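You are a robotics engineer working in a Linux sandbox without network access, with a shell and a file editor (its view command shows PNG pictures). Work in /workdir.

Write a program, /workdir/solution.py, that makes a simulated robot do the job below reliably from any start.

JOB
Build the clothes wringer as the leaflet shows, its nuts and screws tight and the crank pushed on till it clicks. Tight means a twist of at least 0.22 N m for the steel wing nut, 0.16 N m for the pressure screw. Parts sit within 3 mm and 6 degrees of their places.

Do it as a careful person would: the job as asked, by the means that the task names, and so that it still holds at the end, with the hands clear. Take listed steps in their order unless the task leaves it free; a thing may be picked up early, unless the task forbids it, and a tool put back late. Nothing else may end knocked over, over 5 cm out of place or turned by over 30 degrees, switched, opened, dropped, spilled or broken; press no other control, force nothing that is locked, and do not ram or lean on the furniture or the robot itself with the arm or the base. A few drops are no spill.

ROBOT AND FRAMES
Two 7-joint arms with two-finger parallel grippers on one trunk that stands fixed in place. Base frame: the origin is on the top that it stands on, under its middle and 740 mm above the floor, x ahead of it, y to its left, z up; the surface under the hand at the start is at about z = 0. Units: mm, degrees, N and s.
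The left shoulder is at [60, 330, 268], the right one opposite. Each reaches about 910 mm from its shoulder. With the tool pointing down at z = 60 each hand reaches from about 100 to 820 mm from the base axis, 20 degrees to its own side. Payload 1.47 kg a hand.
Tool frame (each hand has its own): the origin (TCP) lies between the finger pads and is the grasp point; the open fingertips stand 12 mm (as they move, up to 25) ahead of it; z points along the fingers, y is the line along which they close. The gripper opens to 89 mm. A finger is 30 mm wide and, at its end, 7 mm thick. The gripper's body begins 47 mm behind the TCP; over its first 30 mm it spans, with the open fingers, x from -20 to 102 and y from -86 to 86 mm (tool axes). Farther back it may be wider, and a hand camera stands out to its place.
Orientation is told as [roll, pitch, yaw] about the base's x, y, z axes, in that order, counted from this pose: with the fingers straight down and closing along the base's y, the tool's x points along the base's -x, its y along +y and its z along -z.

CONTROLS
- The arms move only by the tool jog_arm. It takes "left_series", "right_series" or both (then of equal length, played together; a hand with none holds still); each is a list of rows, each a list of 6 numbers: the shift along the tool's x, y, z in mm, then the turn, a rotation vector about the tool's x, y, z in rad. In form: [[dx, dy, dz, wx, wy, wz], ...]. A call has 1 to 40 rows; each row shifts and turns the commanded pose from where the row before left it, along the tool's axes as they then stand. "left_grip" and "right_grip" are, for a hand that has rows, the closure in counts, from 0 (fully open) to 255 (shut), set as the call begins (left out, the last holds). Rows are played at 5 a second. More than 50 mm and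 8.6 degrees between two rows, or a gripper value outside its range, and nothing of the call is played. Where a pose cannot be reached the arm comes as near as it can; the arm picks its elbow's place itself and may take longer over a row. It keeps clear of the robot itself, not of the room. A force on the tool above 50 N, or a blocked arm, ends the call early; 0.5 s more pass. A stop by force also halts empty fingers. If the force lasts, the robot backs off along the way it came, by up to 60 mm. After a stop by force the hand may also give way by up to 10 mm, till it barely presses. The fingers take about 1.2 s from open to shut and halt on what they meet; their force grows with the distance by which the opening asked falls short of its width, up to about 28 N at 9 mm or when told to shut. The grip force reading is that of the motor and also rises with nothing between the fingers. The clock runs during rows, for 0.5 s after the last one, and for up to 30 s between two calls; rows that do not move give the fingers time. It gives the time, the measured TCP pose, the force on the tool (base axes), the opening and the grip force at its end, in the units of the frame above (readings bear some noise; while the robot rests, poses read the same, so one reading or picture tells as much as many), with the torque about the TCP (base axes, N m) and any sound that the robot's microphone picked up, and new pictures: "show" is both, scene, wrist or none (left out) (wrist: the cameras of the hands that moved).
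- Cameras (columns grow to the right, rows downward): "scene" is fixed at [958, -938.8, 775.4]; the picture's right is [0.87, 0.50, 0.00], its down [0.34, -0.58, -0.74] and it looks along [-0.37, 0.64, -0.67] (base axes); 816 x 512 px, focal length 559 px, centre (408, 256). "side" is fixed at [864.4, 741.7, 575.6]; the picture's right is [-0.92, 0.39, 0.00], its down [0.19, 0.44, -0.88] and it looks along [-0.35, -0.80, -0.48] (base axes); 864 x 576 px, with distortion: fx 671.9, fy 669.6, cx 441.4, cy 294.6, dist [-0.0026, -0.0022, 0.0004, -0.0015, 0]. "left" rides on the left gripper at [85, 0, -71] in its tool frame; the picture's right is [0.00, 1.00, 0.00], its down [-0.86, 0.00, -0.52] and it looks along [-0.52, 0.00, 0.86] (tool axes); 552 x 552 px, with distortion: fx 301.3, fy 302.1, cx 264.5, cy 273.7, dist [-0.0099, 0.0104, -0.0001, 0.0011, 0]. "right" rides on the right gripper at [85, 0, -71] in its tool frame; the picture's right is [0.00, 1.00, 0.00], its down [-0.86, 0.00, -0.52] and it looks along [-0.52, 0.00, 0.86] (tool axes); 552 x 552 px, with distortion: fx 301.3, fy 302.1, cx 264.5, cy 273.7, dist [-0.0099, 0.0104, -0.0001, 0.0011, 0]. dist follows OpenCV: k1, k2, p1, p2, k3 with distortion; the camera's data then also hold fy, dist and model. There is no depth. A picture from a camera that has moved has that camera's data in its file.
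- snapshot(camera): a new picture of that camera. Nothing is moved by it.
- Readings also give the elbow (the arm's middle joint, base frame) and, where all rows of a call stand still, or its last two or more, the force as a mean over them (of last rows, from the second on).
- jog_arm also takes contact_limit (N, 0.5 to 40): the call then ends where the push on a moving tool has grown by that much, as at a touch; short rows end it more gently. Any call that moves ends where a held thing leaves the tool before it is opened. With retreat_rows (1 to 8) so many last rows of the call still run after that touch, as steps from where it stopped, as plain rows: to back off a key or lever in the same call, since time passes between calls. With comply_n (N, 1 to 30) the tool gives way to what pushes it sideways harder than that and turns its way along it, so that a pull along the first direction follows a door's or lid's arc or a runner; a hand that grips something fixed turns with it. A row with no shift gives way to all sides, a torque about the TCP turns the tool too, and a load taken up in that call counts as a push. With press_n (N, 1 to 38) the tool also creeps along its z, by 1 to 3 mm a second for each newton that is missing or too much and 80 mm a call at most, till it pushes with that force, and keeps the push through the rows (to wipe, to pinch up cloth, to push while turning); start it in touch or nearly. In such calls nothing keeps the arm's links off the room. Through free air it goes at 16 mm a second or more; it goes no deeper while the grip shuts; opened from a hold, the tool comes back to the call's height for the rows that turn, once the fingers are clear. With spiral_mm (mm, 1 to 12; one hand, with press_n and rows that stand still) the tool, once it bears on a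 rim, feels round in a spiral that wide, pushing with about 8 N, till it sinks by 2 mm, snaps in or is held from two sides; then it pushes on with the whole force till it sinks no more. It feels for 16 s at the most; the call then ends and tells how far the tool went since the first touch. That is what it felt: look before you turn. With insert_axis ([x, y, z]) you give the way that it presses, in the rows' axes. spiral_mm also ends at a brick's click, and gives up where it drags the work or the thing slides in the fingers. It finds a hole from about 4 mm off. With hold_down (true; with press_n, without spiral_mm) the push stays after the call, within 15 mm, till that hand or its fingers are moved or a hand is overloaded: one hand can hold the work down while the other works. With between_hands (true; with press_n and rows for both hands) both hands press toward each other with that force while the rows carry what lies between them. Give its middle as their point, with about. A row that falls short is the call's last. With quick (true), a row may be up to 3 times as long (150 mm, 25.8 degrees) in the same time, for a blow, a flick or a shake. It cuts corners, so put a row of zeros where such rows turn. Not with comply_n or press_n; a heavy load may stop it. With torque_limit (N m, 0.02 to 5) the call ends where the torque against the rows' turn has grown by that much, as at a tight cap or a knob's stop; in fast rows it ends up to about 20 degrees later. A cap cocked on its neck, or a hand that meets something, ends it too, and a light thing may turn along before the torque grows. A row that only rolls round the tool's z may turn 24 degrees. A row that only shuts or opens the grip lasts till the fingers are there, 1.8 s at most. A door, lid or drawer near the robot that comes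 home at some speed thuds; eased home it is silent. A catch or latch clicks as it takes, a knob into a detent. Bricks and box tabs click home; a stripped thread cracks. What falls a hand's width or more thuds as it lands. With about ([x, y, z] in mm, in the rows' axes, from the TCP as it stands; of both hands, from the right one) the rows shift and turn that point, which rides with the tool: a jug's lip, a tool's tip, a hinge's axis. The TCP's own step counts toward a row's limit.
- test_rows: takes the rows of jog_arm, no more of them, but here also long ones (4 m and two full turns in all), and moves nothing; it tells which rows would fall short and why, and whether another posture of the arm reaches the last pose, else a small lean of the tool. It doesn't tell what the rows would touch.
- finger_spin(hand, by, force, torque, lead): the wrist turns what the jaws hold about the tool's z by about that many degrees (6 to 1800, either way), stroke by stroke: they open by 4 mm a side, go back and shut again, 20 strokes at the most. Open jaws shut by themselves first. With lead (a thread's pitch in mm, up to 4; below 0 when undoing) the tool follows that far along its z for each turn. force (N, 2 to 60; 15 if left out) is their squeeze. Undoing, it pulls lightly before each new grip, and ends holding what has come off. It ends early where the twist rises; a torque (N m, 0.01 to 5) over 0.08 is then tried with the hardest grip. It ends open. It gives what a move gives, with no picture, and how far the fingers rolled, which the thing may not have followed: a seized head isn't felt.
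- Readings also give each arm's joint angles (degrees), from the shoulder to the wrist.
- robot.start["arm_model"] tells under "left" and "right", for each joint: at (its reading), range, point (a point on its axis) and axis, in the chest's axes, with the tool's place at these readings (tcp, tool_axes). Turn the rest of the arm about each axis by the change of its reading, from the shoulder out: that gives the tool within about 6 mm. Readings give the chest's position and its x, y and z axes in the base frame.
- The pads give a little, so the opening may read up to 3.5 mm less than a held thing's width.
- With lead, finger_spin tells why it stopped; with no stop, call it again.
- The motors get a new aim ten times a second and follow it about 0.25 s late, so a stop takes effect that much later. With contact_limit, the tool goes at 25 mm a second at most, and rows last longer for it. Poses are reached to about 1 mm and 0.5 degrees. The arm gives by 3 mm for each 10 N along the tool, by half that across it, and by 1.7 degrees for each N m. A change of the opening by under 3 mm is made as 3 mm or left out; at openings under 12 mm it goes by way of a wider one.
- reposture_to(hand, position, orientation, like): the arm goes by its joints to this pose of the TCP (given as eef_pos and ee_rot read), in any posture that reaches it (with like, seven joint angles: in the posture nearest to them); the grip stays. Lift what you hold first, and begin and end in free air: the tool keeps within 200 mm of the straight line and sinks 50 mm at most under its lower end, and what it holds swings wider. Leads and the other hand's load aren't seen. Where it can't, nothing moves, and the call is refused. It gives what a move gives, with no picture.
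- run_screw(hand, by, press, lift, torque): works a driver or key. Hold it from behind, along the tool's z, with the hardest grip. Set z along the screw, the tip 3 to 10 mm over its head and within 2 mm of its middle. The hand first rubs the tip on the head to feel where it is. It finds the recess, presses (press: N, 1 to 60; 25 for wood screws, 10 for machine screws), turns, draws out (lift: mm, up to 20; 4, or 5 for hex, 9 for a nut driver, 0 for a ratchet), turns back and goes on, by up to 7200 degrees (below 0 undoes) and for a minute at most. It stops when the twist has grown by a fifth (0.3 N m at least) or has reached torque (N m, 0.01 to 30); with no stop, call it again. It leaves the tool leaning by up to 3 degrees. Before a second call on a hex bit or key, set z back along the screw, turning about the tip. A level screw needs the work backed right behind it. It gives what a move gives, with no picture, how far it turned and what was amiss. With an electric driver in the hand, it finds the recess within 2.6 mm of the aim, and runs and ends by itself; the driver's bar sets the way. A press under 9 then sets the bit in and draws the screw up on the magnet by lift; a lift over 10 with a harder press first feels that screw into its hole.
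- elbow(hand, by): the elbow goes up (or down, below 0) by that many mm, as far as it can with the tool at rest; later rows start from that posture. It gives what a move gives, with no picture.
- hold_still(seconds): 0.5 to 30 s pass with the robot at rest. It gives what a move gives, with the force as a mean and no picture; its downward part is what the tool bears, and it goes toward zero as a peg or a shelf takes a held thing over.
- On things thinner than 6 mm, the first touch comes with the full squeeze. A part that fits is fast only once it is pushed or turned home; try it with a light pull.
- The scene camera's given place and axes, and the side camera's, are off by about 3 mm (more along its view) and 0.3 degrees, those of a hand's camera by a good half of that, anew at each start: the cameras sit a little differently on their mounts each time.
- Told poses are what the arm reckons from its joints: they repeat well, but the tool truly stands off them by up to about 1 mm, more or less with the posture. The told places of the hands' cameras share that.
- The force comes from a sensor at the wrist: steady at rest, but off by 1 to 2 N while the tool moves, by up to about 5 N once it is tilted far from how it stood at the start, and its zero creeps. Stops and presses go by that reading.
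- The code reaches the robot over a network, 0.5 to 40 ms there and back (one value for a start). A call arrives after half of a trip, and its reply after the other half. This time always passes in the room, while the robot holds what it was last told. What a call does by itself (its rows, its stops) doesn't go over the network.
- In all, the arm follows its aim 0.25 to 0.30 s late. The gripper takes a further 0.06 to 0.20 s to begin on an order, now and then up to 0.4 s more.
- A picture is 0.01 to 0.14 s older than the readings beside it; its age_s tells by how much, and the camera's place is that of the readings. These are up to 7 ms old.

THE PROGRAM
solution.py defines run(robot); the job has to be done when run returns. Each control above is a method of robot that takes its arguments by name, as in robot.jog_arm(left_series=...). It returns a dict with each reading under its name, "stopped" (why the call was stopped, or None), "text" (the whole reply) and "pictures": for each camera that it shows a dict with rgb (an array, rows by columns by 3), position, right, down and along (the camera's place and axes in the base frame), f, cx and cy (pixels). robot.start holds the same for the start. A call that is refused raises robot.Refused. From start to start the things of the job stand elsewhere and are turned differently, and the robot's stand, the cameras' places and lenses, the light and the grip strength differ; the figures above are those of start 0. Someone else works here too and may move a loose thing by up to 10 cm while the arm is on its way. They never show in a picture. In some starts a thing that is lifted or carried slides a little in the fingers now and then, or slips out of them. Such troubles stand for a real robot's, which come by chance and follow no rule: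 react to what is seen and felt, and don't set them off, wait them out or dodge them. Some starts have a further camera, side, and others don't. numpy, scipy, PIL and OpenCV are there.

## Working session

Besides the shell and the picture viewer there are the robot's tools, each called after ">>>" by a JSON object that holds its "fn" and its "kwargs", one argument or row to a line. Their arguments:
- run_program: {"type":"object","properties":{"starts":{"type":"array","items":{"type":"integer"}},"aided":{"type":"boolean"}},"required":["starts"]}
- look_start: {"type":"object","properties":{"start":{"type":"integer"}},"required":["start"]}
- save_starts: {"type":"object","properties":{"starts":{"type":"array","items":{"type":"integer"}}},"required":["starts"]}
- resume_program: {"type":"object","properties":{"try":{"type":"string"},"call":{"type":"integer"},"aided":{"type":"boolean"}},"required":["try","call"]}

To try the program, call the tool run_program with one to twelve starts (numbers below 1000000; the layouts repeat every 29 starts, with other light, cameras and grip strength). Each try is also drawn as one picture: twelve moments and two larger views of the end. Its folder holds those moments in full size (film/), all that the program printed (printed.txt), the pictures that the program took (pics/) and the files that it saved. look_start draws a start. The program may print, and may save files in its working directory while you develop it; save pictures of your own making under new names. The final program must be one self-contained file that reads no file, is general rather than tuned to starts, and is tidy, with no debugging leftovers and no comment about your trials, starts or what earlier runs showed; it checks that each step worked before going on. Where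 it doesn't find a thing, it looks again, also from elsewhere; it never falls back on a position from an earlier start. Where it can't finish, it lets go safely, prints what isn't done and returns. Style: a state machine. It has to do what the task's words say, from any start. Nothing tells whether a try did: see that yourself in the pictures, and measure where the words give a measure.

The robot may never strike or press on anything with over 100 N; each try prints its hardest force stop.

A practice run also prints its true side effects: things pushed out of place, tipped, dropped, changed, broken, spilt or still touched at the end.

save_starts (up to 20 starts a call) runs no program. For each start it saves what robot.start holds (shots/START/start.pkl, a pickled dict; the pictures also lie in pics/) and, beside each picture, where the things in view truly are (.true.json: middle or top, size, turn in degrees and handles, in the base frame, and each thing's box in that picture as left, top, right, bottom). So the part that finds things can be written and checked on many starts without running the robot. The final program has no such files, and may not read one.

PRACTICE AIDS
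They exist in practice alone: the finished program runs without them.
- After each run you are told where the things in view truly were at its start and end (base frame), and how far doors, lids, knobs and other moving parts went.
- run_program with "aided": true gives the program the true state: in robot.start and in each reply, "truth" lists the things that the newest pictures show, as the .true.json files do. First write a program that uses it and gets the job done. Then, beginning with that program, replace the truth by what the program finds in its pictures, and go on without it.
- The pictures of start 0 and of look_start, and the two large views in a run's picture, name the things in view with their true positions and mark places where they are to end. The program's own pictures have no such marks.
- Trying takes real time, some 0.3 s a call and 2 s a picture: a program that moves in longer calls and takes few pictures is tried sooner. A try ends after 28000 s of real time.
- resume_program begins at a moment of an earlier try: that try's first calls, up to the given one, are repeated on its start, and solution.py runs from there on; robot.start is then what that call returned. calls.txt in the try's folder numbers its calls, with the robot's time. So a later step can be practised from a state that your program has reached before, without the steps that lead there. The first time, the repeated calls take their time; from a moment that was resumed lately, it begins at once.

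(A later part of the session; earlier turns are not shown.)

```bash
cd /workdir/runs/016_start5; grep -vE 'CONTACT|^    fit' log.txt | awk '/near feed board/{f=1} f' | cut -c1-230 | head -130; ls film pics | head -30
```

```text
[602 t=1232 r=7023] choose: near feed board 
[602 t=1232 r=7023] approach: near feed board ('left', array([-20.  ,  -5.47,  17.88]), np.float64(0.0), 59.6, 0.0, True, 18)
    TRUTH board in frame [454.8 -70.4  21.3] yaw 17.0 tilt 15 minus mine [-0.9  0.9 -0.7] frame err [0.6 0.1] 87.4
[607 t=1241 r=7050] take: near feed board 
Setback: the fingers shut to 27.9 mm on the board
[609 t=1245 r=7064] recover: near feed board 
[613 t=1252 r=7089] search: near feed board 
    took in [('board', 1.16, [535.0, 281.0, 7.0])] missing []
[615 t=1257 r=7104] choose: near feed board 
[615 t=1257 r=7106] approach: near feed board ('right', array([-20.  ,  -5.47,  17.88]), np.float64(0.6), 59.6, 0.0, False, 0)
    TRUTH board in frame [-455.6  -37.1   23.4] yaw -9.0 tilt 0 minus mine [3.4 0.1 0.1] frame err [0.6 0.1] 87.4
[620 t=1268 r=7142] take: near feed board 
[623 t=1274 r=7164] carry: near feed board (45.6, array([-0.1 , -0.1 , -1.  ,  0.02, -0.03,  0.01]))
   elbow {'hand': 'right', 'by': 25.3664764238481} -> [246.9, -186.0, 450.2]
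          t1286 h 26.0/26.4 off [-1.6  0.3  0.3] want [0. 0. 0.] F [ 0.1 -0.3  0.1] T [ 0.03 -0.01 -0.  ] 
          t1287 h 24.5/25.2 off [-0.3  0.4  0.3] want [0. 0. 0.] F [ 0.2 -0.3 -0.1] T [ 0.06  0.01 -0.  ] 
          t1288 h 24.1/24.0 off [-0.4  0.1  0.3] want [0. 0. 0.] F [ 0.2 -0.3 -0.1] T [ 0.07  0.01 -0.  ] 
[631 t=1288 r=7221] insert: near feed board 
          t1291 h 17.3/18.0 off [ 0.5  0.3 -0.7] want [0. 0. 0.] F [ 0.3 -0.2  0.3] T [0.03 0.02 0.01] 
          t1292 h 4.2/4.5 off [-0.4  0.1  0.3] want [0. 0. 0.] F [0.3 0.1 0.2] T [-0.04  0.02  0.01] 
     STOP t1294 h 0.5/0.4 off [ 0.5 -0.2  0.3] want [0. 0. 0.] F [0.3 0.4 1.7] T [-0.03 -0.03 -0.01] 
          t1295 h 0.5/-0.6 off [ 0.5 -0.2  0.3] want [0. 0. 0.] F [-0.2 -0.4  3.2] T [-0.07  0.17  0.08] 
[635 t=1295 r=7244] let_go: near feed board 
[637 t=1298 r=7253] choose: near feed board 
[637 t=1298 r=7253] approach: near feed board ('left', array([ 0.  , -5.47, 17.88]), 0.3, 59.6, 0.0, True, 18)
    TRUTH board in frame [405.6 -44.5  20.4] yaw -178.0 tilt 0 minus mine [-0.   0.9 -1.3] frame err [0.6 0.1] 87.4
[642 t=1310 r=7286] take: near feed board 
Setback: the fingers shut to 26.9 mm on the board
[644 t=1314 r=7296] recover: near feed board 
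[648 t=1321 r=7319] search: near feed board 
    took in [('board', 1.14, [513.0, 211.0, 20.0])] missing []
[650 t=1325 r=7331] choose: near feed board 
[650 t=1325 r=7333] approach: near feed board ('left', array([ 0. ,  0. , 20.4]), 1.0, 58.0, 0.0, False, 0)
    TRUTH board in frame [413.6 -46.2  20.4] yaw -178.0 tilt 0 minus mine [ 0.6 -0.3 -1.6] frame err [0.6 0.1] 87.4
[654 t=1335 r=7361] take: near feed board 
[657 t=1340 r=7379] carry: near feed board (44.1, array([ 0.6 , -0.7 , -0.5 ,  0.1 ,  0.09,  0.03]))
          t1345 h 26.6/26.4 off [ 0.   0.4 -1. ] want [0. 0. 0.] F [-0.1  0.   0.5] T [ 0.02 -0.07  0.  ] 
          t1346 h 25.2/25.2 off [0.3 0.5 0. ] want [0. 0. 0.] F [-0.2 -0.1  0.1] T [ 0.06 -0.1   0.  ] 
          t1348 h 24.0/24.0 off [ 0.2 -0.9  0. ] want [0. 0. 0.] F [-0.2 -0.2  0. ] T [ 0.08 -0.11 -0.  ] 
[664 t=1348 r=7404] insert: near feed board 
          t1350 h 18.0/18.0 off [0.2 0.4 0. ] want [0. 0. 0.] F [-0.1 -0.1  0.4] T [ 0.02 -0.03 -0.  ] 
          t1351 h 5.0/4.5 off [-0.   0.3  0. ] want [0. 0. 0.] F [-0.3  0.6 -0. ] T [-0.01 -0.11  0.01] 
     STOP t1353 h 0.7/0.6 off [ 0.1 -0.7  0. ] want [0. 0. 0.] F [-0.3  0.1  0.9] T [ 0.03 -0.13  0.02] 
          t1354 h 0.6/-0.4 off [ 0.6 -0.6  0. ] want [0. 0. 0.] F [-0.4  0.4  3.2] T [ 0.03 -0.31 -0.01] 
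[668 t=1354 r=7426] let_go: near feed board 
[670 t=1357 r=7434] choose: near feed board 
[670 t=1357 r=7434] approach: near feed board ('left', array([20.  , -5.47, 17.88]), np.float64(0.6), 59.6, 0.0, True, 18)
    TRUTH board in frame [404.6 -46.6  20.4] yaw -178.0 tilt 0 minus mine [ 0.3  0.5 -2.4] frame err [0.6 0.1] 87.4
[674 t=1361 r=7446] take: near feed board 
Setback: the fingers shut to 24.8 mm on the board
[676 t=1366 r=7459] recover: near feed board 
[680 t=1373 r=7480] search: near feed board 
    took in [('board', 1.15, [518.0, 211.0, 21.0])] missing []
[682 t=1377 r=7494] choose: near feed board 
[682 t=1377 r=7494] approach: near feed board ('left', array([20.  , -5.47, 17.88]), np.float64(2.1), 51.6, 0.0, True, 18)
    TRUTH board in frame [413.8 -50.2  20.4] yaw -177.0 tilt 0 minus mine [ 0.  -0.  -1.7] frame err [0.6 0.1] 87.4
[686 t=1385 r=7517] take: near feed board 
   #688 jog_arm stopped in row 2 (left hand): the held thing left the tool; the commanded pose is now the measured one []
Setback: the fingers shut to 0.0 mm on the board
[688 t=1390 r=7533] recover: near feed board 
[692 t=1396 r=7555] search: near feed board 
    took in [('board', 1.16, [522.0, 212.0, 22.0])] missing []
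[694 t=1400 r=7569] choose: near feed board 
[694 t=1400 r=7570] approach: near feed board ('left', array([-20.  ,  -5.47,  17.88]), np.float64(1.5), 59.6, 0.0, True, 18)
    TRUTH board in frame [416.  -53.1  20.4] yaw -177.0 tilt 0 minus mine [-0.1  0.9 -1.8] frame err [0.6 0.1] 87.4
[698 t=1407 r=7592] take: near feed board 
[701 t=1413 r=7610] carry: near feed board (45.6, array([ 0.5 , -1.2 , -0.7 ,  0.14,  0.08,  0.04]))
          t1422 h 11.6/12.4 off [-0.1 -0.9 -0.7] want [0. 0. 0.] F [ 0.2 -0.   0.1] T [-0.    0.04  0.03] 
          t1423 h 10.1/11.2 off [0.3 0.1 0.3] want [0. 0. 0.] F [0.2 0.  0.1] T [ 0.03  0.03 -0.  ] 
          t1424 h 8.7/10.0 off [ 0.2 -0.   0.3] want [0. 0. 0.] F [ 0.5 -0.1  0.4] T [-0.02  0.04  0.01] 
[708 t=1424 r=7654] insert: near feed board 
     STOP t1426 h 7.5/7.4 off [ 0.8 -0.1  0.2] want [0. 0. 0.] F [ 2.6 -0.  -0.3] T [ 0.   -0.05 -0.02] 
          t1427 h 7.7/6.4 off [0.8 0.2 0.1] want [0. 0. 0.] F [ 4.1  0.4 -0.5] T [-0.02  0.04  0.02] 
          t1428 h 6.2/5.3 off [ 0.9 -0.  -0.1] want [0.8 0.  0. ] F [1.8 0.1 0.8] T [-0.04  0.03 -0.04] 
     STOP t1430 h 2.8/2.7 off [ 0.8  0.3 -0.5] want [1. 0. 0.] F [-0.8  0.4  1.4] T [-0.01 -0.14 -0.15] 
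          t1431 h 2.8/1.7 off [ 0.9  0.3 -0.5] want [1. 0. 0.] F [-1.   0.3  3.3] T [-0.01 -0.06 -0.11] 
          t1432 h 2.8/0.6 off [ 0.9  0.3 -0.3] want [ 0.9  0.  -0.4] F [-2.1  0.2  5.7] T [-0.03 -0.06 -0.14] 
          t1433 h 2.8/-0.5 off [ 0.9  0.3 -0.3] want [ 0.7  0.  -0.5] F [-0.7  1.6  6.2] T [-0.05 -0.02 -0.16] 
          t1434 h 2.7/-1.6 off [ 1.1  0.3 -0.5] want [ 0.7  0.3 -0.6] F [-2.2 -0.9  8.4] T [-0.02 -0.09  0.23] 
[716 t=1434 r=7736] try_beside: near feed board 
          t1436 h 5.7/7.2 off [ 0.8 -0.2 -0.5] want [ 0.7  0.3 -0.6] F [ 5.1  2.3 -1.5] T [-0.04  0.15  0.24] 
          t1437 h 6.1/7.1 off [ 0.8 -0.5 -0.4] want [-0.8 -0.1 -0. ] F [ 7.6  3.6 -2. ] T [-0.01  0.22  0.07] 
          t1438 h 5.6/5.9 off [ 0.7 -0.2 -0.7] want [ 0.8  0.1 -0.2] F [3.  1.4 0.9] T [-0.03  0.09 -0.02] 
          t1439 h 4.3/4.7 off [ 0.9  0.1 -0.5] want [ 1.1  0.  -0.2] F [1.1 0.9 1.7] T [-0.02 -0.03 -0.24] 
[721 t=1439 r=7780] insert: near feed board 
     STOP t1441 h 2.9/2.6 off [ 1.3  0.2 -0.8] want [ 1.   0.1 -0.8] F [0.2 0.5 2.2] T [-0.07 -0.03  0.01] 
          t1442 h 2.9/1.8 off [ 1.3  0.2 -0.8] want [ 1.   0.1 -0.8] F [-0.5  0.5  3.5] T [-0.07  0.06  0.03] 
          t1443 h 2.9/0.7 off [ 1.3  0.1 -0.8] want [ 1.   0.1 -0.8] F [-1.5  0.4  5.5] T [-0.1   0.   -0.02] 
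          t1445 h 2.9/-0.4 off [ 1.3  0.2 -0.8] want [ 1.1  0.1 -0.8] F [-2.5  0.1  7.5] T [-0.12  0.06 -0.02] 
[725 t=1445 r=7821] try_beside: near feed board 
          t1446 h 7.4/7.4 off [ 0.8 -0.1 -1. ] want [ 1.1  0.1 -0.8] F [ 1.9  0.5 -0.5] T [ 0.01  0.07 -0.  ] 
          t1447 h 8.1/7.3 off [ 0.8 -1.1  0.1] want [-0.8 -0.1 -0. ] F [ 4.9  0.6 -0.8] T [ 0.02 -0.07  0.02] 
          t1448 h 6.4/6.1 off [ 0.8  0.5 -0.3] want [ 0.5 -0.1 -0. ] F [ 2.5 -0.6  0.5] T [-0.05 -0.02 -0.03] 
          t1449 h 5.5/4.9 off [ 0.8  0.3 -0.3] want [ 0.9 -0.1 -0. ] F [ 1.1 -0.2  0.8] T [-0.05 -0.02 -0.12] 
[729 t=1449 r=7859] insert: near feed board 
     STOP t1451 h 4.2/3.9 off [ 0.7  0.3 -0.8] want [ 0.9 -0.1 -0.3] F [ 1.9  0.9 -0.2] T [-0.02  0.05 -0.15] 
          t1452 h 4.6/3.1 off [ 0.8  0.3 -0.7] want [ 0.9 -0.1 -0.3] F [2.1 1.7 0.6] T [-0.01 -0.03 -0.19] 
          t1453 h 3.3/2.0 off [ 0.7  0.4 -0.6] want [ 1.   0.2 -0.8] F [1.  1.4 1.3] T [-0.06  0.06 -0.17] 
          t1454 h 2.8/0.9 off [ 1.   0.4 -0.9] want [ 0.9  0.4 -0.9] F [0.4 0.9 2.3] T [-0.03 -0.24 -0.15] 
          t1455 h 2.8/0.0 off [ 0.9  0.4 -0.9] want [ 0.9  0.4 -1.1] F [-0.5  0.6  3.5] T [-0.03 -0.07 -0.04] 
          t1456 h 2.8/0.0 off [ 0.9  0.4 -0.9] want [ 0.9  0.4 -1.1] F [-0.6  0.6  3.5] T [-0.05 -0.05 -0.04] 
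          t1458 h 2.8/0.0 off [ 0.9  0.4 -0.9] want [ 0.9  0.4 -1.1] F [0.4 0.6 3.5] T [-0.05  0.14  0.28] 
          t1459 h 2.8/-0.5 off [ 0.9  0.4 -0.9] want [ 0.9  0.4 -0.5] F [-1.1  0.5  5.4] T [-0.05  0.08 -0.01] 
          t1460 h 2.8/-1.6 off [ 0.9  0.4 -0.9] want [ 0.8  0.4 -0.5] F [-2.6  0.5  7.4] T [-0.08  0.07 -0.26] 
[738 t=1460 r=7938] try_beside: near feed board 
          t1461 h 7.9/7.3 off [ 0.8 -0.1  0.1] want [ 0.8  0.4 -0.5] F [ 1.4  0.6 -0.5] T [-0.03  0.02 -0.01] 
          t1462 h 9.1/7.2 off [-1.2 -0.4  0.1] want [-0.8 -0.1 -0. ] F [ 0.6 -0.5  1.4] T [-0.02  0.01 -0.  ] 
          t1464 h 8.3/6.0 off [ 0.1 -0.1  0.1] want [-0.8 -0.1 -0. ] F [ 1.6 -0.6  2.9] T [-0.03  0.01  0.03] 
          t1465 h 8.1/4.8 off [ 0.4 -0.   0.1] want [-0.3 -0.1 -0. ] F [ 2.3 -0.9  4.6] T [-0.04 -0.05 -0.03] 
[742 t=1465 r=7976] insert: near feed board 
     STOP t1466 h 4.3/3.8 off [ 0.9  0.3 -0.4] want [ 0.3 -0.1 -0. ] F [ 6.4  1.9 -1.7] T [0.06 0.06 0.03] 
          t1467 h 4.3/3.2 off [ 0.9  0.3 -0.4] want [ 0.3 -0.1 -0. ] F [ 6.   1.7 -1.2] T [ 0.01  0.04 -0.01] 
          t1468 h 3.9/2.1 off [ 0.8  0.4 -0.6] want [ 1.2  0.2 -0. ] F [2.  0.4 0.7] T [-0.03 -0.08 -0.06] 
          t1470 h 3.4/1.0 off [ 1.1  0.2 -0.6] want [ 1.2  0.2 -0. ] F [-1.   1.9  2.4] T [-0.01 -0.05 -0.31] 
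          t1471 h 2.8/-0.1 off [ 1.7  0.2 -0.7] want [ 1.1  0.4 -0.9] F [-0.7  1.6  3.2] T [-0.01 -0.14 -0.08] 
[747 t=1471 r=8018] let_go: near feed board 
[749 t=1475 r=8032] check: near feed board 
    INSPECT near feed board like 0.86 [-0.07 -0.81  0.58  0.19  0.07 -0.09]
    TRUTH board in frame [-0.1 52.3 79.1] yaw 88.0 tilt 0 minus mine [ 0.7 -0.2  1.1] frame err [0.6 0.1] 87.4
[754 t=1486 r=8059] choose: far feed board 
[754 t=1486 r=8060] search: far feed board 
    took in [('board', 1.15, [609.0, 288.0, 10.0])] missing []
[757 t=1495 r=8082] choose: far feed board 
[757 t=1495 r=8082] approach: far feed board ('left', array([ 0. ,  0. , 20.4]), 1.0, 50.0, 0.0, False, 0)
    TRUTH board in frame [ 496.7 -135.5    6.2] yaw 6.0 tilt 0 minus mine [-0.7  0.6 -0.2] frame err [0.6 0.1] 87.4
[761 t=1503 r=8101] take: far feed board 
Setback: the fingers met something beside the board
[762 t=1505 r=8106] recover: far feed board 
[766 t=1510 r=8118] search: far feed board 
    took in [('board', 1.16, [607.0, 289.0, 8.0])] missing []
film:
00_0s.png
01_55s.png
02_100s.png
03_175s.png
04_246s.png
05_381s.png
06_524s.png
07_766s.png
08_901s.png
09_1112s.png
10_1305s.png
11_1606s.png

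pics:
000_left.json
000_left.png
000_right.json
000_right.png
000_scene.json
000_scene.png
000_side.json
000_side.png
007_right.json
007_right.png
011_left.json
011_left.png
014_left.json
014_left.png
017_left.json
```

```bash
cd /workdir/dev; cat st.py show.py crop.py build.py ed.py x4.py; cat x2.py | head -60
```

```text
from lib import *
def _unplain(o,m):
    if isinstance(o, dict) and '__view' in o: return view(m['run'],int(o['__view'][-8:-4]))
    if isinstance(o, dict) and '__cls' in o:
        if id(o) not in m:
            x = object.__new__(globals()[o['__cls']]); m[id(o)] = x
            vars(x).update({k: _unplain(v,m) for k, v in o.items() if k != '__cls'})
        return m[id(o)]
    if isinstance(o, dict): return {k: _unplain(v,m) for k, v in o.items()}
    if isinstance(o, (list, tuple)): return type(o)(_unplain(v,m) for v in o)
    return o
def state(run,n):
    raw=pickle.load(open(f'/workdir/runs/{run}/s{n:04d}.pkl','rb')); d=_unplain(raw,{'run':run})
    class R: start=d['readings']; Refused=KeyError
    job=Job(R)
    for k, v in d['job'].items():
        if isinstance(v, tuple) and v and isinstance(v[0], str) and v[0] in ('Plan', 'Way'):
            o = object.__new__(globals()[v[0]]); vars(o).update(v[2], arm=getattr(job, v[1])); v = o
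        setattr(job, k, v)
    job.todo = [s for s in STEPS if s.name in d['todo']]
    for a in job.arms:
        vars(a).update(d['arms'][a.side]); a.load = a.load and (SHAPES[a.load[0]], a.load[1])
    return job
from lib import *
import argparse
a=argparse.ArgumentParser(); a.add_argument('items',nargs='+'); a.add_argument('-s',type=float,default=1); a.add_argument('-m',type=float); a.add_argument('-c',type=int,default=3); a.add_argument('-p',action='store_true'); a=a.parse_args()
ims=[]
for it in a.items:
    r,ns=it.split(':')
    for n in ns.split(','): ims.append(shown(r,int(n),a.s,a.m,a.p))
montage(ims,a.c,'/workdir/pics/m.png')
from lib import *
import argparse
# crop.py RUN:no,no [-s scale] [-w half] [-k kind] [-p]  : crop about the last fit of a kind
a=argparse.ArgumentParser(); a.add_argument('items',nargs='+'); a.add_argument('-s',type=float,default=3); a.add_argument('-w',type=int,default=60); a.add_argument('-c',type=int,default=3); a.add_argument('-p',action='store_true'); a.add_argument('-k'); a=a.parse_args()
ims=[]
for it in a.items:
    r,ns=it.split(':'); F=fits(r)
    for n in map(int,ns.split(',')):
        v=view(r,n); f=[f for f in F if f['no']<=n and f['kind']!='frame' and (not a.k or f['kind']==a.k)][-1]
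        sh=SHAPES[f['kind']]; c=v.project(apply(f['where'],(sh.low+sh.high)/2)); im=shown(r,n,a.s,None,a.p)
        im=cv2.copyMakeBorder(im,*[int(a.w*a.s)]*4,cv2.BORDER_CONSTANT); x,y=(np.clip(c,0,551)*a.s).astype(int); im=im[y:y+int(2*a.w*a.s),x:x+int(2*a.w*a.s)].copy()
        cv2.putText(im,f'{r[4:]} {n}',(3,14),0,.5,(255,255,0),1); ims.append(im)
montage(ims,a.c,'/workdir/pics/m.png')
import sys,glob,argparse
a=argparse.ArgumentParser(); a.add_argument('--resume'); a.add_argument('--stop'); a.add_argument('--first'); a.add_argument('--extra'); a.add_argument('--skip',type=int,default=0); a.add_argument('--final',action='store_true'); a=a.parse_args()
src='\n\n'.join(open(f).read().strip('\n')+'\n' for f in sorted(glob.glob('/workdir/dev/p[0-9][0-9]_*.py')))
if not a.final:
    res=None
    if a.resume: r,c=a.resume.split(':'); res=f'/workdir/runs/{r}/s{int(c):04d}.pkl'; open(res)
    src+=f"\nRESUME={res!r}; STOP={tuple(a.stop.split(':')) if a.stop else None!r}; FIRST={a.first!r}; SKIP={a.skip}\n"
    src+="STATES='wake find_frame survey choose search approach take carry insert try_beside thread tighten let_go press_crank check recover finish give_up put_down'.split()\n"
    if a.extra: src+='\n'+open('/workdir/dev/'+a.extra).read()
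    src+=open('/workdir/dev/tail.py').read()
compile(src,'solution.py','exec'); open('/workdir/solution.py','w').write(src); print(len(src.split('\n')),'lines')
def sub(f,a,b,n=1):
    s=open(f).read(); assert s.count(a)>=1,(f,a); assert n==0 or s.count(a)==n,(f,a,s.count(a)); open(f,'w').write(s.replace(a,b))
def between(f,a,b,new):
    s=open(f).read(); i=s.index(a); j=s.index(b,i) if b else len(s); open(f,'w').write(s[:i]+new+s[j:])
T_MAX = 2000
import os
START = int(os.getcwd().split('start')[-1].split('_')[0]) if 'start' in os.getcwd() else 0
LOW = 'pan bearing roller saddle spring bar beam'
SUB = {0: LOW, 1: LOW, 7: LOW[4:], 5: 'bearing roller crank', 6: 'bearing roller crank', 26: 'bearing roller crank', 8: 'bearing roller crank',
       23: 'beam nut', 10: 'beam nut', 15: 'beam screw', 22: 'board', 14: 'board'}
T_MAX = 560
def EXTRA(job):
    job.todo = [s for s in STEPS if s.kind.split()[-1] in SUB.get(START, SUB[0]).split()]
    if START in (26, 8):
        job.todo[-1].goals = [pose((171, 0, 110))]
        KINDS['crank'].grips = [Grip(pose((0, 38, 0)) @ g.pose, g.width, g.cost) for g in grips(X, 10, [(0, -7, 0)], (0, 10, 20))]
_choose = Job.choose
def _ch(s):
    if START in (22, 14) and not s.bench.built():
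        s.bench.things += [Thing(t.kind, s.bench.frame @ t.goals[0], t.goals[0]) for t in STEPS if t.kind in ('crank roller', 'bar', 'beam')]
    return _choose(s)
Job.choose = _ch
_squeeze = Job.squeeze
def _sq(s, steps):
    out = _squeeze(s, steps)
    print('    squeeze', np.round(steps, 1), [(apply(inverse(s.site) @ a.pose, (-15.5, 0, fingertip(a.opening))).round(1), (a.wrench[:3] @ s.site[:3, :3]).round(1)) for a in s.arms])
    return out
Job.squeeze = _sq
_turn = Way.turn
def _tn(s, by, *a, **k):
    out = _turn(s, by, *a, **k)
    if by == -180:
        DEV['strokes'] = DEV.get('strokes', 0) + 1
        if DEV['strokes'] % 3 == 1:
            s.arm.look(); print('    TRUE', [(apply(inverse(s.line), t['centre']).round(1), t.get('yaw'), t.get('tilt')) for t in DEV.get('truth', []) if _NM.get(t['name']) == s.step.kind])
    return out
Way.turn = _tn
```

```bash
cd /workdir/dev; ls ../runs/016_start5/v06*.pkl; python show.py 016_start5:604,606,614,639,641,649 -s 0.9 -c 3; cat lib.py | head -70
```

```text
../runs/016_start5/v0602.pkl
../runs/016_start5/v0605.pkl
../runs/016_start5/v0607.pkl
../runs/016_start5/v0615.pkl
../runs/016_start5/v0618.pkl
../runs/016_start5/v0620.pkl
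../runs/016_start5/v0626.pkl
../runs/016_start5/v0628.pkl
../runs/016_start5/v0640.pkl
../runs/016_start5/v0642.pkl
../runs/016_start5/v0650.pkl
../runs/016_start5/v0652.pkl
../runs/016_start5/v0654.pkl
../runs/016_start5/v0659.pkl
../runs/016_start5/v0661.pkl
../runs/016_start5/v0672.pkl
../runs/016_start5/v0674.pkl
../runs/016_start5/v0682.pkl
../runs/016_start5/v0684.pkl
../runs/016_start5/v0686.pkl
../runs/016_start5/v0694.pkl
../runs/016_start5/v0696.pkl
../runs/016_start5/v0698.pkl
import glob,pickle,time,os
for _f in sorted(glob.glob('/workdir/dev/p[0-9][0-9]_*.py')): exec(compile(open(_f).read(),_f,'exec'))
from tools import montage
def mk(shot,mount=np.eye(4)): return View(shot['pic'],shot['read'][shot['cam']+'_grip_width'],mount,np.eye(4))
def draw(v,items,scale=2,margin=None,others=()):
    im=cv2.resize(v.rgb.clip(0,255).astype(np.uint8),None,fx=scale,fy=scale,interpolation=cv2.INTER_CUBIC); al=[]
    for k,(sh,T) in enumerate(items):
        P,_=v.edges(sh,T,others); uv=v.project(apply(T,P)); al.append(uv)
        for u in uv: cv2.circle(im,tuple(((u+.5)*scale*8-4).round().astype(int)),8,[(255,0,255),(0,255,255),(255,255,0)][k%3],-1,cv2.LINE_AA,3)
    al=np.vstack(al) if al else []
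    if len(al) and margin is not None:
        a=np.maximum((al.min(0)-margin)*scale,0).astype(int); b=((al.max(0)+margin)*scale).astype(int); im=im[a[1]:b[1],a[0]:b[0]]
    return im
np.set_printoptions(precision=2,suppress=True,linewidth=160)
def view(run,no):
    d=pickle.load(open(f'/workdir/runs/{run}/v{no:04d}.pkl','rb')); return View(d['pic'],d['opening'],d['mount'],d.get('shift',np.eye(4)))
def fits(run): return pickle.load(open(f'/workdir/runs/{run}/fits.pkl','rb'))
def shown(run,no,scale=2,margin=None,plain=False):
    v=view(run,no); im=cv2.resize(v.rgb.clip(0,255).astype(np.uint8),None,fx=scale,fy=scale,interpolation=cv2.INTER_CUBIC); al=[]
    for k,f in enumerate([f for f in fits(run) if f['no']==no and f['kind'] in SHAPES]):
        P,_=v.edges(SHAPES[f['kind']],f['where'],[(SHAPES[a],b) for a,b in f['others'] if a in SHAPES]); uv=v.project(apply(f['where'],P))
        if f['kind']!='frame' or not al: al.append(uv)
        if not plain:
          for u in uv: cv2.circle(im,tuple(((u+.5)*scale*8-4).round().astype(int)),8,[(255,0,255),(0,255,255),(255,255,0)][k%3],-1,cv2.LINE_AA,3)
    al=np.vstack(al) if al else []
    if len(al) and margin is not None:
        a=np.maximum((al.min(0)-margin)*scale,0).astype(int); b=((al.max(0)+margin)*scale).astype(int); im=im[a[1]:b[1],a[0]:b[0]]
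    cv2.putText(im,f'{run[4:]} {no}',(3,14),0,.5,(255,255,0),1)
    return imTraceback (most recent call last):
  File "/workdir/dev/show.py", line 7, in <module>
    for n in ns.split(','): ims.append(shown(r,int(n),a.s,a.m,a.p))
                                       ~~~~~^^^^^^^^^^^^^^^^^^^^^^
  File "/workdir/dev/lib.py", line 19, in shown
    v=view(run,no); im=cv2.resize(v.rgb.clip(0,255).astype(np.uint8),None,fx=scale,fy=scale,interpolation=cv2.INTER_CUBIC); al=[]
  File "/workdir/dev/lib.py", line 16, in view
    d=pickle.load(open(f'/workdir/runs/{run}/v{no:04d}.pkl','rb')); return View(d['pic'],d['opening'],d['mount'],d.get('shift',np.eye(4)))
                  ~~~~^^^^^^^^^^^^^^^^^^^^^^^^^^^^^^^^^^^^^^^^^^^
FileNotFoundError: [Errno 2] No such file or directory: '/workdir/runs/016_start5/v0604.pkl'
```

```bash
cd /workdir/dev; python show.py 016_start5:605,607,615,640,642,650 -s 0.9 -c 3
```

```text
(no output)
```

View /workdir/pics/m.png

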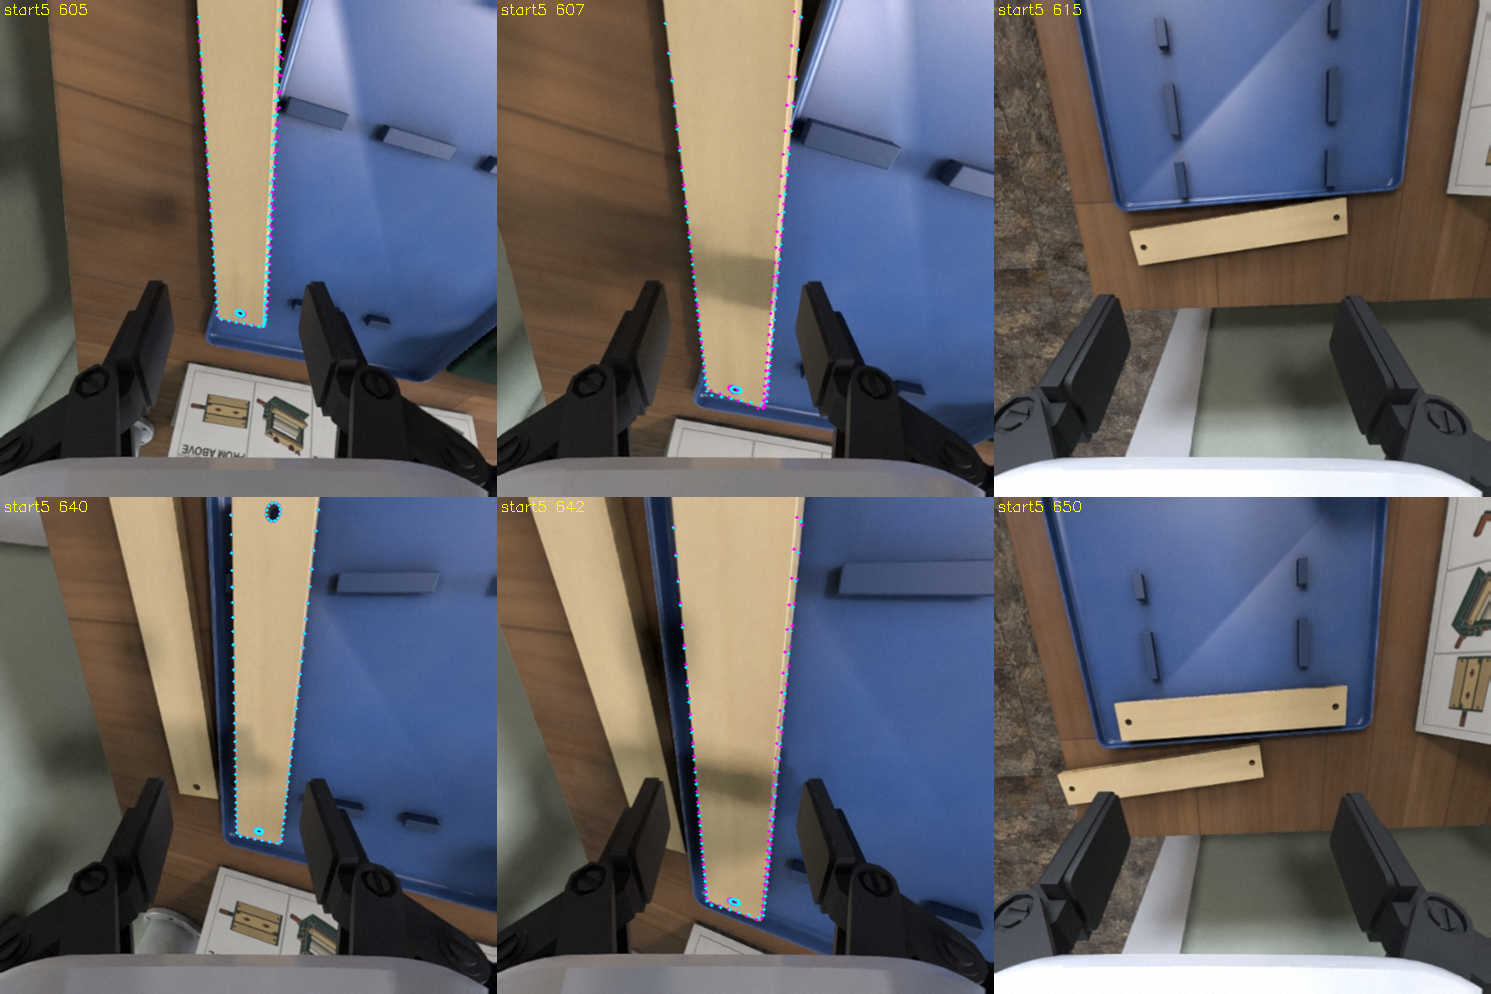

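```bash
cd /workdir/runs; for r in 016_start*; do echo "== $r"; grep -vE 'CONTACT|^    fit' $r/log.txt | awk '/feed board/{f=1} f' | grep -E 'approach: .*board|TRUTH board|Setback|carry: .*board|INSPECT.*board' | sed -E 's/ r=[0-9]+//; s/np.float64//; s/frame err.*//; s/array//g; s/ feed board//; s/TRUTH board in frame//; s/minus mine/err/; s/  +/ /g' | cut -c1-110 | awk '/approach/{printf "\n"} {printf "%s | ", $0}' | sed -E 's/carry: [a-z]+ \(([0-9.]+)[^|]*/HELD \1 /g; s/\[[0-9]+ t=[0-9]+\] HELD/HELD/g; s/ t=[0-9]+//g' | cut -c1-260; echo; done
```

```text
== 016_start0

[975] approach: near ('left', ([-20. , -5.47, 17.88]), (0.0), 59.6, 0.0, True, 18) |  [ 433.7 -135.5 21.3] yaw 178.0 tilt 0 err [ 1. -0.1 -0.7]  | Setback: the fingers shut to 4.8 mm on the board | 
[990] approach: near ('right', ([ 0. , -5.47, 17.88]), 0.3, 59.6, 0.0, False, 0) |  [-430.3 -62. 21.1] yaw 12.0 tilt 2 err [-1.9 -0.2 -0.8]  | HELD 45.6 | 
[1013] approach: near ('left', ([ 0. , -5.47, 17.88]), 0.3, 59.6, 0.0, True, 18) |  [416.6 -91.3 9.3] yaw 2.0 tilt 0 err [ 0.2 0.8 -2.4]  | 
[1018] approach: near ('left', ([ 0. , 0. , 20.4]), 1.0, 50.0, 0.0, False, 0) |  [416.6 -91.3 9.3] yaw 2.0 tilt 0 err [-0.3 -0.5 0.4]  | HELD 44.0 | 
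[1038] approach: near ('left', ([ 0. , -5.47, 17.88]), 0.3, 59.6, 0.0, True, 18) |  [414.4 -93.2 9.3] yaw 2.0 tilt 0 err [ 0.4 0.1 -1.7]  | 
[1040] approach: near ('left', ([ 0. , 0. , 20.4]), 1.0, 50.0, 0.0, False, 0) |  [414.4 -93.2 9.3] yaw 2.0 tilt 0 err [ 0.1 -0.4 -0.5]  | HELD 44.0 | 
[1060] approach: near ('left', ([ 0. , -5.47, 17.88]), 0.3, 59.6, 0.0, True, 18) |  [413.5 -92.1 9.3] yaw 3.0 tilt 0 err [-0. -0.3 -1.7]  | 
[1062] approach: near ('left', ([ 0. , 0. , 20.4]), 1.0, 54.0, 0.0, False, 0) |  [413.5 -92.1 9.3] yaw 3.0 tilt 0 err [-0.4 -1.2 -0.3]  | HELD 44.0 | 
[1082] approach: near ('left', ([ 0. , -5.47, 17.88]), 0.3, 59.6, 0.0, True, 18) |  [413.6 -91.1 9.3] yaw 3.0 tilt 0 err [-3.2 0.2 -3.4]  | 
[1084] approach: near ('left', ([ 0. , 0. , 20.4]), 1.0, 54.0, 0.0, False, 0) |  [413.6 -91.1 9.3] yaw 3.0 tilt 0 err [-0.7 -1. 0. ]  | HELD 44.0 | 
[1104] approach: near ('left', ([ 0. , -5.47, 17.88]), 0.3, 59.6, 0.0, True, 18) | 

== 016_start1

== 016_start14

[605] approach: near ('left', ([ 0. , 5.47, 17.88]), 0.3, 59.6, 0.0, True, 18) |  [448.8 -17.4 19.6] yaw -8.0 tilt 21 err [ 0.4 0.8 -0.7]  | HELD 45.4 |  INSPECT near like 0.92 [-0.4 -0.53 -0.16 0.08 0.18 0.03] |  [-0.2 52. 77.5] yaw -88.0 tilt 0 err [ 1. -0.1
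[634] approach: far ('right', ([20. , 5.47, 17.88]), (0.0), 59.6, 0.0, True, 18) |  [-458.2 -66.4 21.4] yaw 164.0 tilt 2 err [ 1.3 1.3 -0.3]  | Setback: the fingers shut to 0.0 mm on the board | 
[648] approach: far ('right', ([20. , -5.47, 17.88]), (0.0), 59.6, 0.0, True, 18) |  [-455.3 -69.5 21.4] yaw 168.0 tilt 2 err [ 1.9 1.4 -0.4]  | HELD 45.4 |  INSPECT far like 1.12 [ 1.29 0.18 0.14 0.01 -0.42 0.1 ] |  [ 1.5 -52.1 77.5] yaw 92.0 tilt 0 err [-0.9

== 016_start2

== 016_start23

[888] approach: near ('right', ([-20. , -5.47, 17.88]), (0.6), 59.6, 0.0, True, 18) |  [-425.8 -77. 18.1] yaw 176.0 tilt 0 err [-1.2 -0.6 -2.2]  | Setback: the fingers shut to 3.2 mm on the board | 
[900] approach: near ('left', ([-20. , -5.47, 17.88]), (0.0), 59.6, 0.0, True, 18) |  [409.6 -87.4 20.1] yaw -180.0 tilt 0 err [ 0.3 -0.5 -1.4]  | Setback: the fingers shut to 0.0 mm on the board | 
[913] approach: near ('right', ([20. , 5.47, 17.88]), (0.6), 59.6, 0.0, True, 18) |  [-446.8 -78.4 18.1] yaw 176.0 tilt 0 err [-0.5 0.1 -2. ]  | Setback: the fingers shut to 0.0 mm on the board | 
[926] approach: near ('right', ([-20. , -5.47, 17.88]), (2.1), 59.6, 0.0, True, 18) |  [-430.7 -80.1 18.2] yaw 176.0 tilt 0 err [-1.7 -0.1 -1.8]  | Setback: the fingers shut to 0.0 mm on the board | 
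[938] approach: near ('left', ([ 0. , -5.47, 17.88]), 0.3, 51.6, 0.0, True, 18) |  [425.7 -90.1 20.2] yaw -179.0 tilt 0 err [-0.4 -0.4 -1.9]  | Setback: the fingers shut to 0.0 mm on the board | 
[951] approach: near ('left', ([20. , -5.47, 17.88]), (0.6), 55.6, 0.0, True, 18) |  [435.7 -93.9 20.2] yaw -178.0 tilt 0 err [-0.1 -0.5 -2.1]  | Setback: the fingers shut to 0.0 mm on the board | 
[963] approach: near ('left', ([-20. , -5.47, 17.88]), (1.5), 59.6, 0.0, True, 18) |  [441.8 -94.7 21.2] yaw -170.0 tilt 2 err [-0.3 -0.1 -1.6]  | HELD 45.6 |  INSPECT near like 0.95 [ 0.92 -1.31 1.49 0.32 -0.37 0.13] |  [-1.6 52.3 76.5] yaw 89.0 tilt 0 err [ 
[985] approach: far ('right', ([20. , 5.47, 17.88]), (0.0), 59.6, 0.0, True, 18) |  [-451.7 -82.5 18.1] yaw 176.0 tilt 0 err [-1.1 0.3 -1.6]  | Setback: the fingers shut to 0.0 mm on the board | 
[997] approach: far ('right', ([ 0. , 5.47, 17.88]), 0.3, 59.6, 0.0, True, 18) |  [-438.7 -84.2 18.2] yaw 176.0 tilt 0 err [-1.5 1.2 -2.1]  | Setback: the fingers shut to 0.0 mm on the board | 
[1009] approach: far ('right', ([20. , -5.47, 17.88]), (0.0), 59.6, 0.0, True, 18) |  [-421.6 -87.9 18.2] yaw 176.0 tilt 0 err [-1. -0.3 -1.5]  | Setback: the fingers shut to 0.0 mm on the board | 
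[1021] approach: far ('right', ([ 0. , -5.47, 17.88]), 0.3, 59.6, 0.0, True, 18) |  [-442.5 -91.3 18.2] yaw 176.0 tilt 0 err [-1.8 -0.9 -1.7]  | HELD 45.6 |  INSPECT far like 1.03 [-0.82 -0.03 0.65 0.2 0.31 0.12] |  [ -1.4 -52.7 77. ] yaw 89.0 tilt 0 err [-0.3

== 016_start26

[602] approach: near ('right', ([-20. , -5.47, 17.88]), (0.6), 59.6, 0.0, True, 18) |  [-444.2 -26.2 21.4] yaw 169.0 tilt 0 err [ 0.2 -2.1 -0.4]  | Setback: the fingers shut to 0.0 mm on the board | 
[614] approach: near ('right', ([-20. , -5.47, 17.88]), (2.1), 59.6, 0.0, True, 18) |  [-474.2 -26.3 16.3] yaw 172.0 tilt 24 err [ 0.2 -2.3 -0.6]  | HELD 45.5 |  INSPECT near like 0.86 [ 0.25 -0.13 0.25 0.02 -0.11 0.14] |  [-0.9 50.6 78.1] yaw -92.0 tilt 0 err
[638] approach: far ('left', ([ 0. , 0. , 20.4]), 1.0, 58.0, 0.0, False, 0) |  [426. -42.6 21.2] yaw -176.0 tilt 0 err [ 1.4 -1.3 1. ]  | HELD 44.1 | 
[659] approach: far ('right', ([-20. , -5.47, 17.88]), (0.0), 59.6, 0.0, True, 18) |  [416. -43. 21.2] yaw -177.0 tilt 0 err [ 0.3 -0.7 -1.7]  | Setback: the fingers shut to 0.0 mm on the board | 
[675] approach: far ('right', ([-25. , 0. , 20.4]), (1.5), 58.0, 0.0, False, 0) |  [437.1 -44.2 21.3] yaw -176.0 tilt 0 err [ 0.6 -1.4 -0.6]  | HELD 44.1 | 
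[697] approach: far ('right', ([20. , -5.47, 17.88]), (0.0), 59.6, 0.0, True, 18) |  [-422.8 -63.4 19.5] yaw -5.0 tilt 0 err [ 1.1 -2.3 -0.2]  | HELD 45.5 |  INSPECT far like 1.12 [-1.28 -0.1 0.46 0.26 0.26 0.1 ] |  [ -2. -53.5 78.4] yaw -92.0 tilt 0 err [ 0.4

== 016_start3

[572] approach: near ('left', ([ 0. , 0. , 20.4]), 1.0, 58.0, 0.0, False, 0) |  [436.3 -76.3 20.4] yaw 177.0 tilt 0 err [ 0.2 -0.5 0.1]  | HELD 44.1 | 
[596] approach: near ('left', ([20. , 5.47, 17.88]), (0.0), 59.6, 0.0, True, 18) |  [425.3 -76.4 20.4] yaw 177.0 tilt 0 err [-1.7 0.1 -0.9]  | Setback: the fingers shut to 29.3 mm on the board | 
[608] approach: near ('left', ([ 0. , 0. , 20.4]), 1.0, 58.0, 0.0, False, 0) |  [435.3 -79.3 20.3] yaw 177.0 tilt 0 err [ 0.7 -0.3 -0.4]  | HELD 44.1 | 
[629] approach: near ('left', ([ 0. , 5.47, 17.88]), 0.3, 59.6, 0.0, True, 18) |  [426.3 -75.4 20.4] yaw 177.0 tilt 0 err [ 0.9 -0. 0.4]  | HELD 45.5 |  INSPECT near like 0.66 [-0.03 0.64 -0.31 0.84 0.39 -0.08] |  [ 1.6 51.9 78.6] yaw 89.0 tilt 0 err [1.1 1.5 
[661] approach: far ('right', ([ 0. , 0. , 20.4]), 1.0, 58.0, 0.0, False, 0) |  [-423.6 -94.5 20.3] yaw -175.0 tilt 0 err [ 0.3 0.9 -0.4]  | HELD 44.1 | 
[684] approach: far ('right', ([20. , -5.47, 17.88]), (0.0), 59.6, 0.0, True, 18) |  [-417.5 -95.5 20.3] yaw 4.0 tilt 0 err [ 0.6 1. -0.3]  | HELD 45.5 | Setback: the right arm did not arrive: stopped in row 4 (right hand): the held thing left the tool; the co
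[696] approach: far ('right', ([-20. , -5.47, 17.88]), (0.0), 51.6, 0.0, True, 18) |  [-418.6 -94.5 20.3] yaw 3.0 tilt 0 err [ 0.8 0.4 -0.6]  | Setback: the fingers met something beside the board | 
[709] approach: far ('right', ([-20. , 5.47, 17.88]), (0.0), 59.6, 0.0, True, 18) |  [-418.6 -94.5 20.3] yaw 3.0 tilt 0 err [ 0.8 0.7 -0.4]  | Setback: the right arm was stopped: stopped in row 4 (right hand): the held thing left the tool; the commanded | 
[721] approach: far ('right', ([-20. , 5.47, 17.88]), (0.0), 59.6, 0.0, True, 18) |  [-422.6 -94.5 20.3] yaw 4.0 tilt 0 err [ 1.3 1.3 -0.8]  | HELD 45.2 |  INSPECT far like 1.07 [-1.05 0.51 -0.2 -0.33 0.44 0.17] |  [ -1.1 -52.1 78.4] yaw -91.0 tilt 0 err [-0.9

== 016_start4

[588] approach: near ('left', ([20. , 5.47, 17.88]), (0.0), 59.6, 0.0, True, 18) |  [443.4 -73.6 19.2] yaw 177.0 tilt 0 err [ 1.2 -0.5 -0.7]  | HELD 45.6 |  INSPECT near like 0.89 [ 0.42 -0.06 0.07 -0.13 -0.02 -0.06] |  [-1.1 51.3 76.8] yaw 91.0 tilt 0 err [ 1
[615] approach: far ('right', ([ 0. , 0. , 20.4]), 1.0, 58.0, 0.0, False, 0) |  [-412.6 -62.3 18.5] yaw -176.0 tilt 0 err [ 1.5 0.3 -1.5]  | HELD 44.0 | Setback: the right arm did not arrive: stopped in row 17 (right hand): the held thing left the tool; the co
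[627] approach: far ('right', ([20. , 5.47, 17.88]), (0.0), 59.6, 0.0, True, 18) |  [-405.5 -58.4 17.6] yaw 73.0 tilt 4 err [ 1.4 -0. -0.4]  | 
[629] approach: far ('right', ([20. , -5.47, 17.88]), (0.0), 59.6, 0.0, True, 18) |  [-405.5 -58.4 17.6] yaw 73.0 tilt 4 err [ 0.8 -0.5 0.7]  | 
[631] approach: far ('right', ([ 0. , 5.47, 17.88]), 0.3, 59.6, 0.0, True, 18) |  [-405.5 -58.4 17.6] yaw 73.0 tilt 4 err [1.4 0.4 0.1]  | 
[633] approach: far ('right', ([20. , -5.47, 17.88]), (0.0), 59.6, 0.0, True, 18) |  [-405.5 -58.4 17.6] yaw 73.0 tilt 4 err [ 0.3 0.3 -1.2]  | Setback: the fingers shut to 2.0 mm on the board | 
[645] approach: far ('right', ([20. , 5.47, 17.88]), (0.0), 59.6, 0.0, True, 18) |  [-407.6 -65.4 17.6] yaw 74.0 tilt 4 err [ 2. 0.3 -0.1]  | 
[647] approach: far ('right', ([ 0. , -5.47, 17.88]), 0.3, 59.6, 0.0, True, 18) |  [-407.6 -65.4 17.6] yaw 74.0 tilt 4 err [1.8 0.8 0.6]  | 

== 016_start5

[602] approach: near ('left', ([-20. , -5.47, 17.88]), (0.0), 59.6, 0.0, True, 18) |  [454.8 -70.4 21.3] yaw 17.0 tilt 15 err [-0.9 0.9 -0.7]  | Setback: the fingers shut to 27.9 mm on the board | 
[615] approach: near ('right', ([-20. , -5.47, 17.88]), (0.6), 59.6, 0.0, False, 0) |  [-455.6 -37.1 23.4] yaw -9.0 tilt 0 err [3.4 0.1 0.1]  | HELD 45.6 | 
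[637] approach: near ('left', ([ 0. , -5.47, 17.88]), 0.3, 59.6, 0.0, True, 18) |  [405.6 -44.5 20.4] yaw -178.0 tilt 0 err [-0. 0.9 -1.3]  | Setback: the fingers shut to 26.9 mm on the board | 
[650] approach: near ('left', ([ 0. , 0. , 20.4]), 1.0, 58.0, 0.0, False, 0) |  [413.6 -46.2 20.4] yaw -178.0 tilt 0 err [ 0.6 -0.3 -1.6]  | HELD 44.1 | 
[670] approach: near ('left', ([20. , -5.47, 17.88]), (0.6), 59.6, 0.0, True, 18) |  [404.6 -46.6 20.4] yaw -178.0 tilt 0 err [ 0.3 0.5 -2.4]  | Setback: the fingers shut to 24.8 mm on the board | 
[682] approach: near ('left', ([20. , -5.47, 17.88]), (2.1), 51.6, 0.0, True, 18) |  [413.8 -50.2 20.4] yaw -177.0 tilt 0 err [ 0. -0. -1.7]  | Setback: the fingers shut to 0.0 mm on the board | 
[694] approach: near ('left', ([-20. , -5.47, 17.88]), (1.5), 59.6, 0.0, True, 18) |  [416. -53.1 20.4] yaw -177.0 tilt 0 err [-0.1 0.9 -1.8]  | HELD 45.6 |  INSPECT near like 0.86 [-0.07 -0.81 0.58 0.19 0.07 -0.09] |  [-0.1 52.3 79.1] yaw 88.0 tilt 0 err [ 0.
[757] approach: far ('left', ([ 0. , 0. , 20.4]), 1.0, 50.0, 0.0, False, 0) |  [ 496.7 -135.5 6.2] yaw 6.0 tilt 0 err [-0.7 0.6 -0.2]  | Setback: the fingers met something beside the board | 
[768] approach: far ('left', ([-25. , 0. , 20.4]), (1.5), 58.0, 0.0, False, 0) |  [ 496.7 -135.5 6.2] yaw 6.0 tilt 0 err [-0.2 0.6 -1.6]  | Setback: the fingers met something beside the board | 
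[779] approach: far ('left', ([25. , 0. , 20.4]), (2.1), 58.0, 0.0, False, 0) |  [ 496.7 -135.5 6.2] yaw 6.0 tilt 0 err [-0.1 0.3 -1.9]  | Setback: the fingers met something beside the board | 
[790] approach: far ('left', ([ 0. , 0. , 20.4]), 2.5, 58.0, 0.0, False, 0) |  [ 496.7 -135.5 6.2] yaw 6.0 tilt 0 err [-0.4 0.4 -1.8]  | Setback: the fingers met something beside the board | 
[801] approach: far ('left', ([-45. , 0. , 20.4]), (2.5), 58.0, 0.0, False, 0) |  [ 496.7 -135.5 6.2] yaw 6.0 tilt 0 err [-0.6 0.6 -1.9]  | Setback: the fingers met something beside the board | 
[812] approach: far ('left', ([45. , 0. , 20.4]), (3.1), 58.0, 0.0, False, 0) |  [ 496.7 -135.5 6.2] yaw 6.0 tilt 0 err [-0.3 0. -1.7]  | Setback: the fingers met something beside the board | 
[823] approach: far ('left', ([-25. , 0. , 20.4]), (3.0), 58.0, 0.0, False, 0) |  [ 496.7 -135.5 6.2] yaw 6.0 tilt 0 err [-0.3 0.5 -2. ]  | Setback: the fingers met something beside the board | 

== 016_start7

[610] approach: near ('right', ([-20. , 5.47, 17.88]), (0.0), 59.6, 0.0, True, 18) |  [-426.2 -80.4 21.1] yaw 179.0 tilt 0 err [-0.4 -1. -0.3]  | HELD 45.5 |  INSPECT near like 0.90 [ 1.71 -0.2 0.93 0.04 -0.41 0.06] |  [-0.4 52.5 78.5] yaw -88.0 tilt 0 err [ 0

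== 016_start8

== 016_start9

[723] approach: near ('left', ([-20. , -5.47, 17.88]), (0.0), 59.6, 0.0, True, 18) |  [426.5 -92. 18.8] yaw 180.0 tilt 0 err [-0.4 0.1 -0.5]  | Setback: the fingers shut to 26.4 mm on the board | 
[736] approach: near ('left', ([ 0. , 0. , 20.4]), 1.0, 58.0, 0.0, False, 0) |  [431.5 -94. 18.8] yaw 180.0 tilt 0 err [-0.9 -0.4 -0.9]  | HELD 44.0 | 
[756] approach: near ('left', ([ 0. , -5.47, 17.88]), 0.3, 59.6, 0.0, True, 18) |  [416.5 -92. 18.8] yaw 180.0 tilt 0 err [ 0.4 0.7 -2.4]  | Setback: the fingers shut to 0.0 mm on the board | 
[768] approach: near ('left', ([20. , -5.47, 17.88]), (0.6), 59.6, 0.0, True, 18) |  [417.5 -92. 18.8] yaw -171.0 tilt 3 err [-0.4 0.1 -1.1]  | HELD 45.2 |  INSPECT near like 0.95 [-0.05 -0.28 -0.64 0.18 0.45 -0.17] |  [-0.3 53.6 77. ] yaw 90.0 tilt 0 err [-0.
[790] approach: far ('right', ([-20. , 5.47, 17.88]), (0.0), 59.6, 0.0, True, 18) |  [-402.5 -92.7 18.9] yaw -179.0 tilt 0 err [-1.5 -0.3 -1.2]  | HELD 45.6 |  INSPECT far like 1.11 [ 0.94 0.15 -0.02 0.1 -0.34 0.32] |  [ -0.5 -51.4 76.9] yaw 90.0 tilt 0 err [-
```

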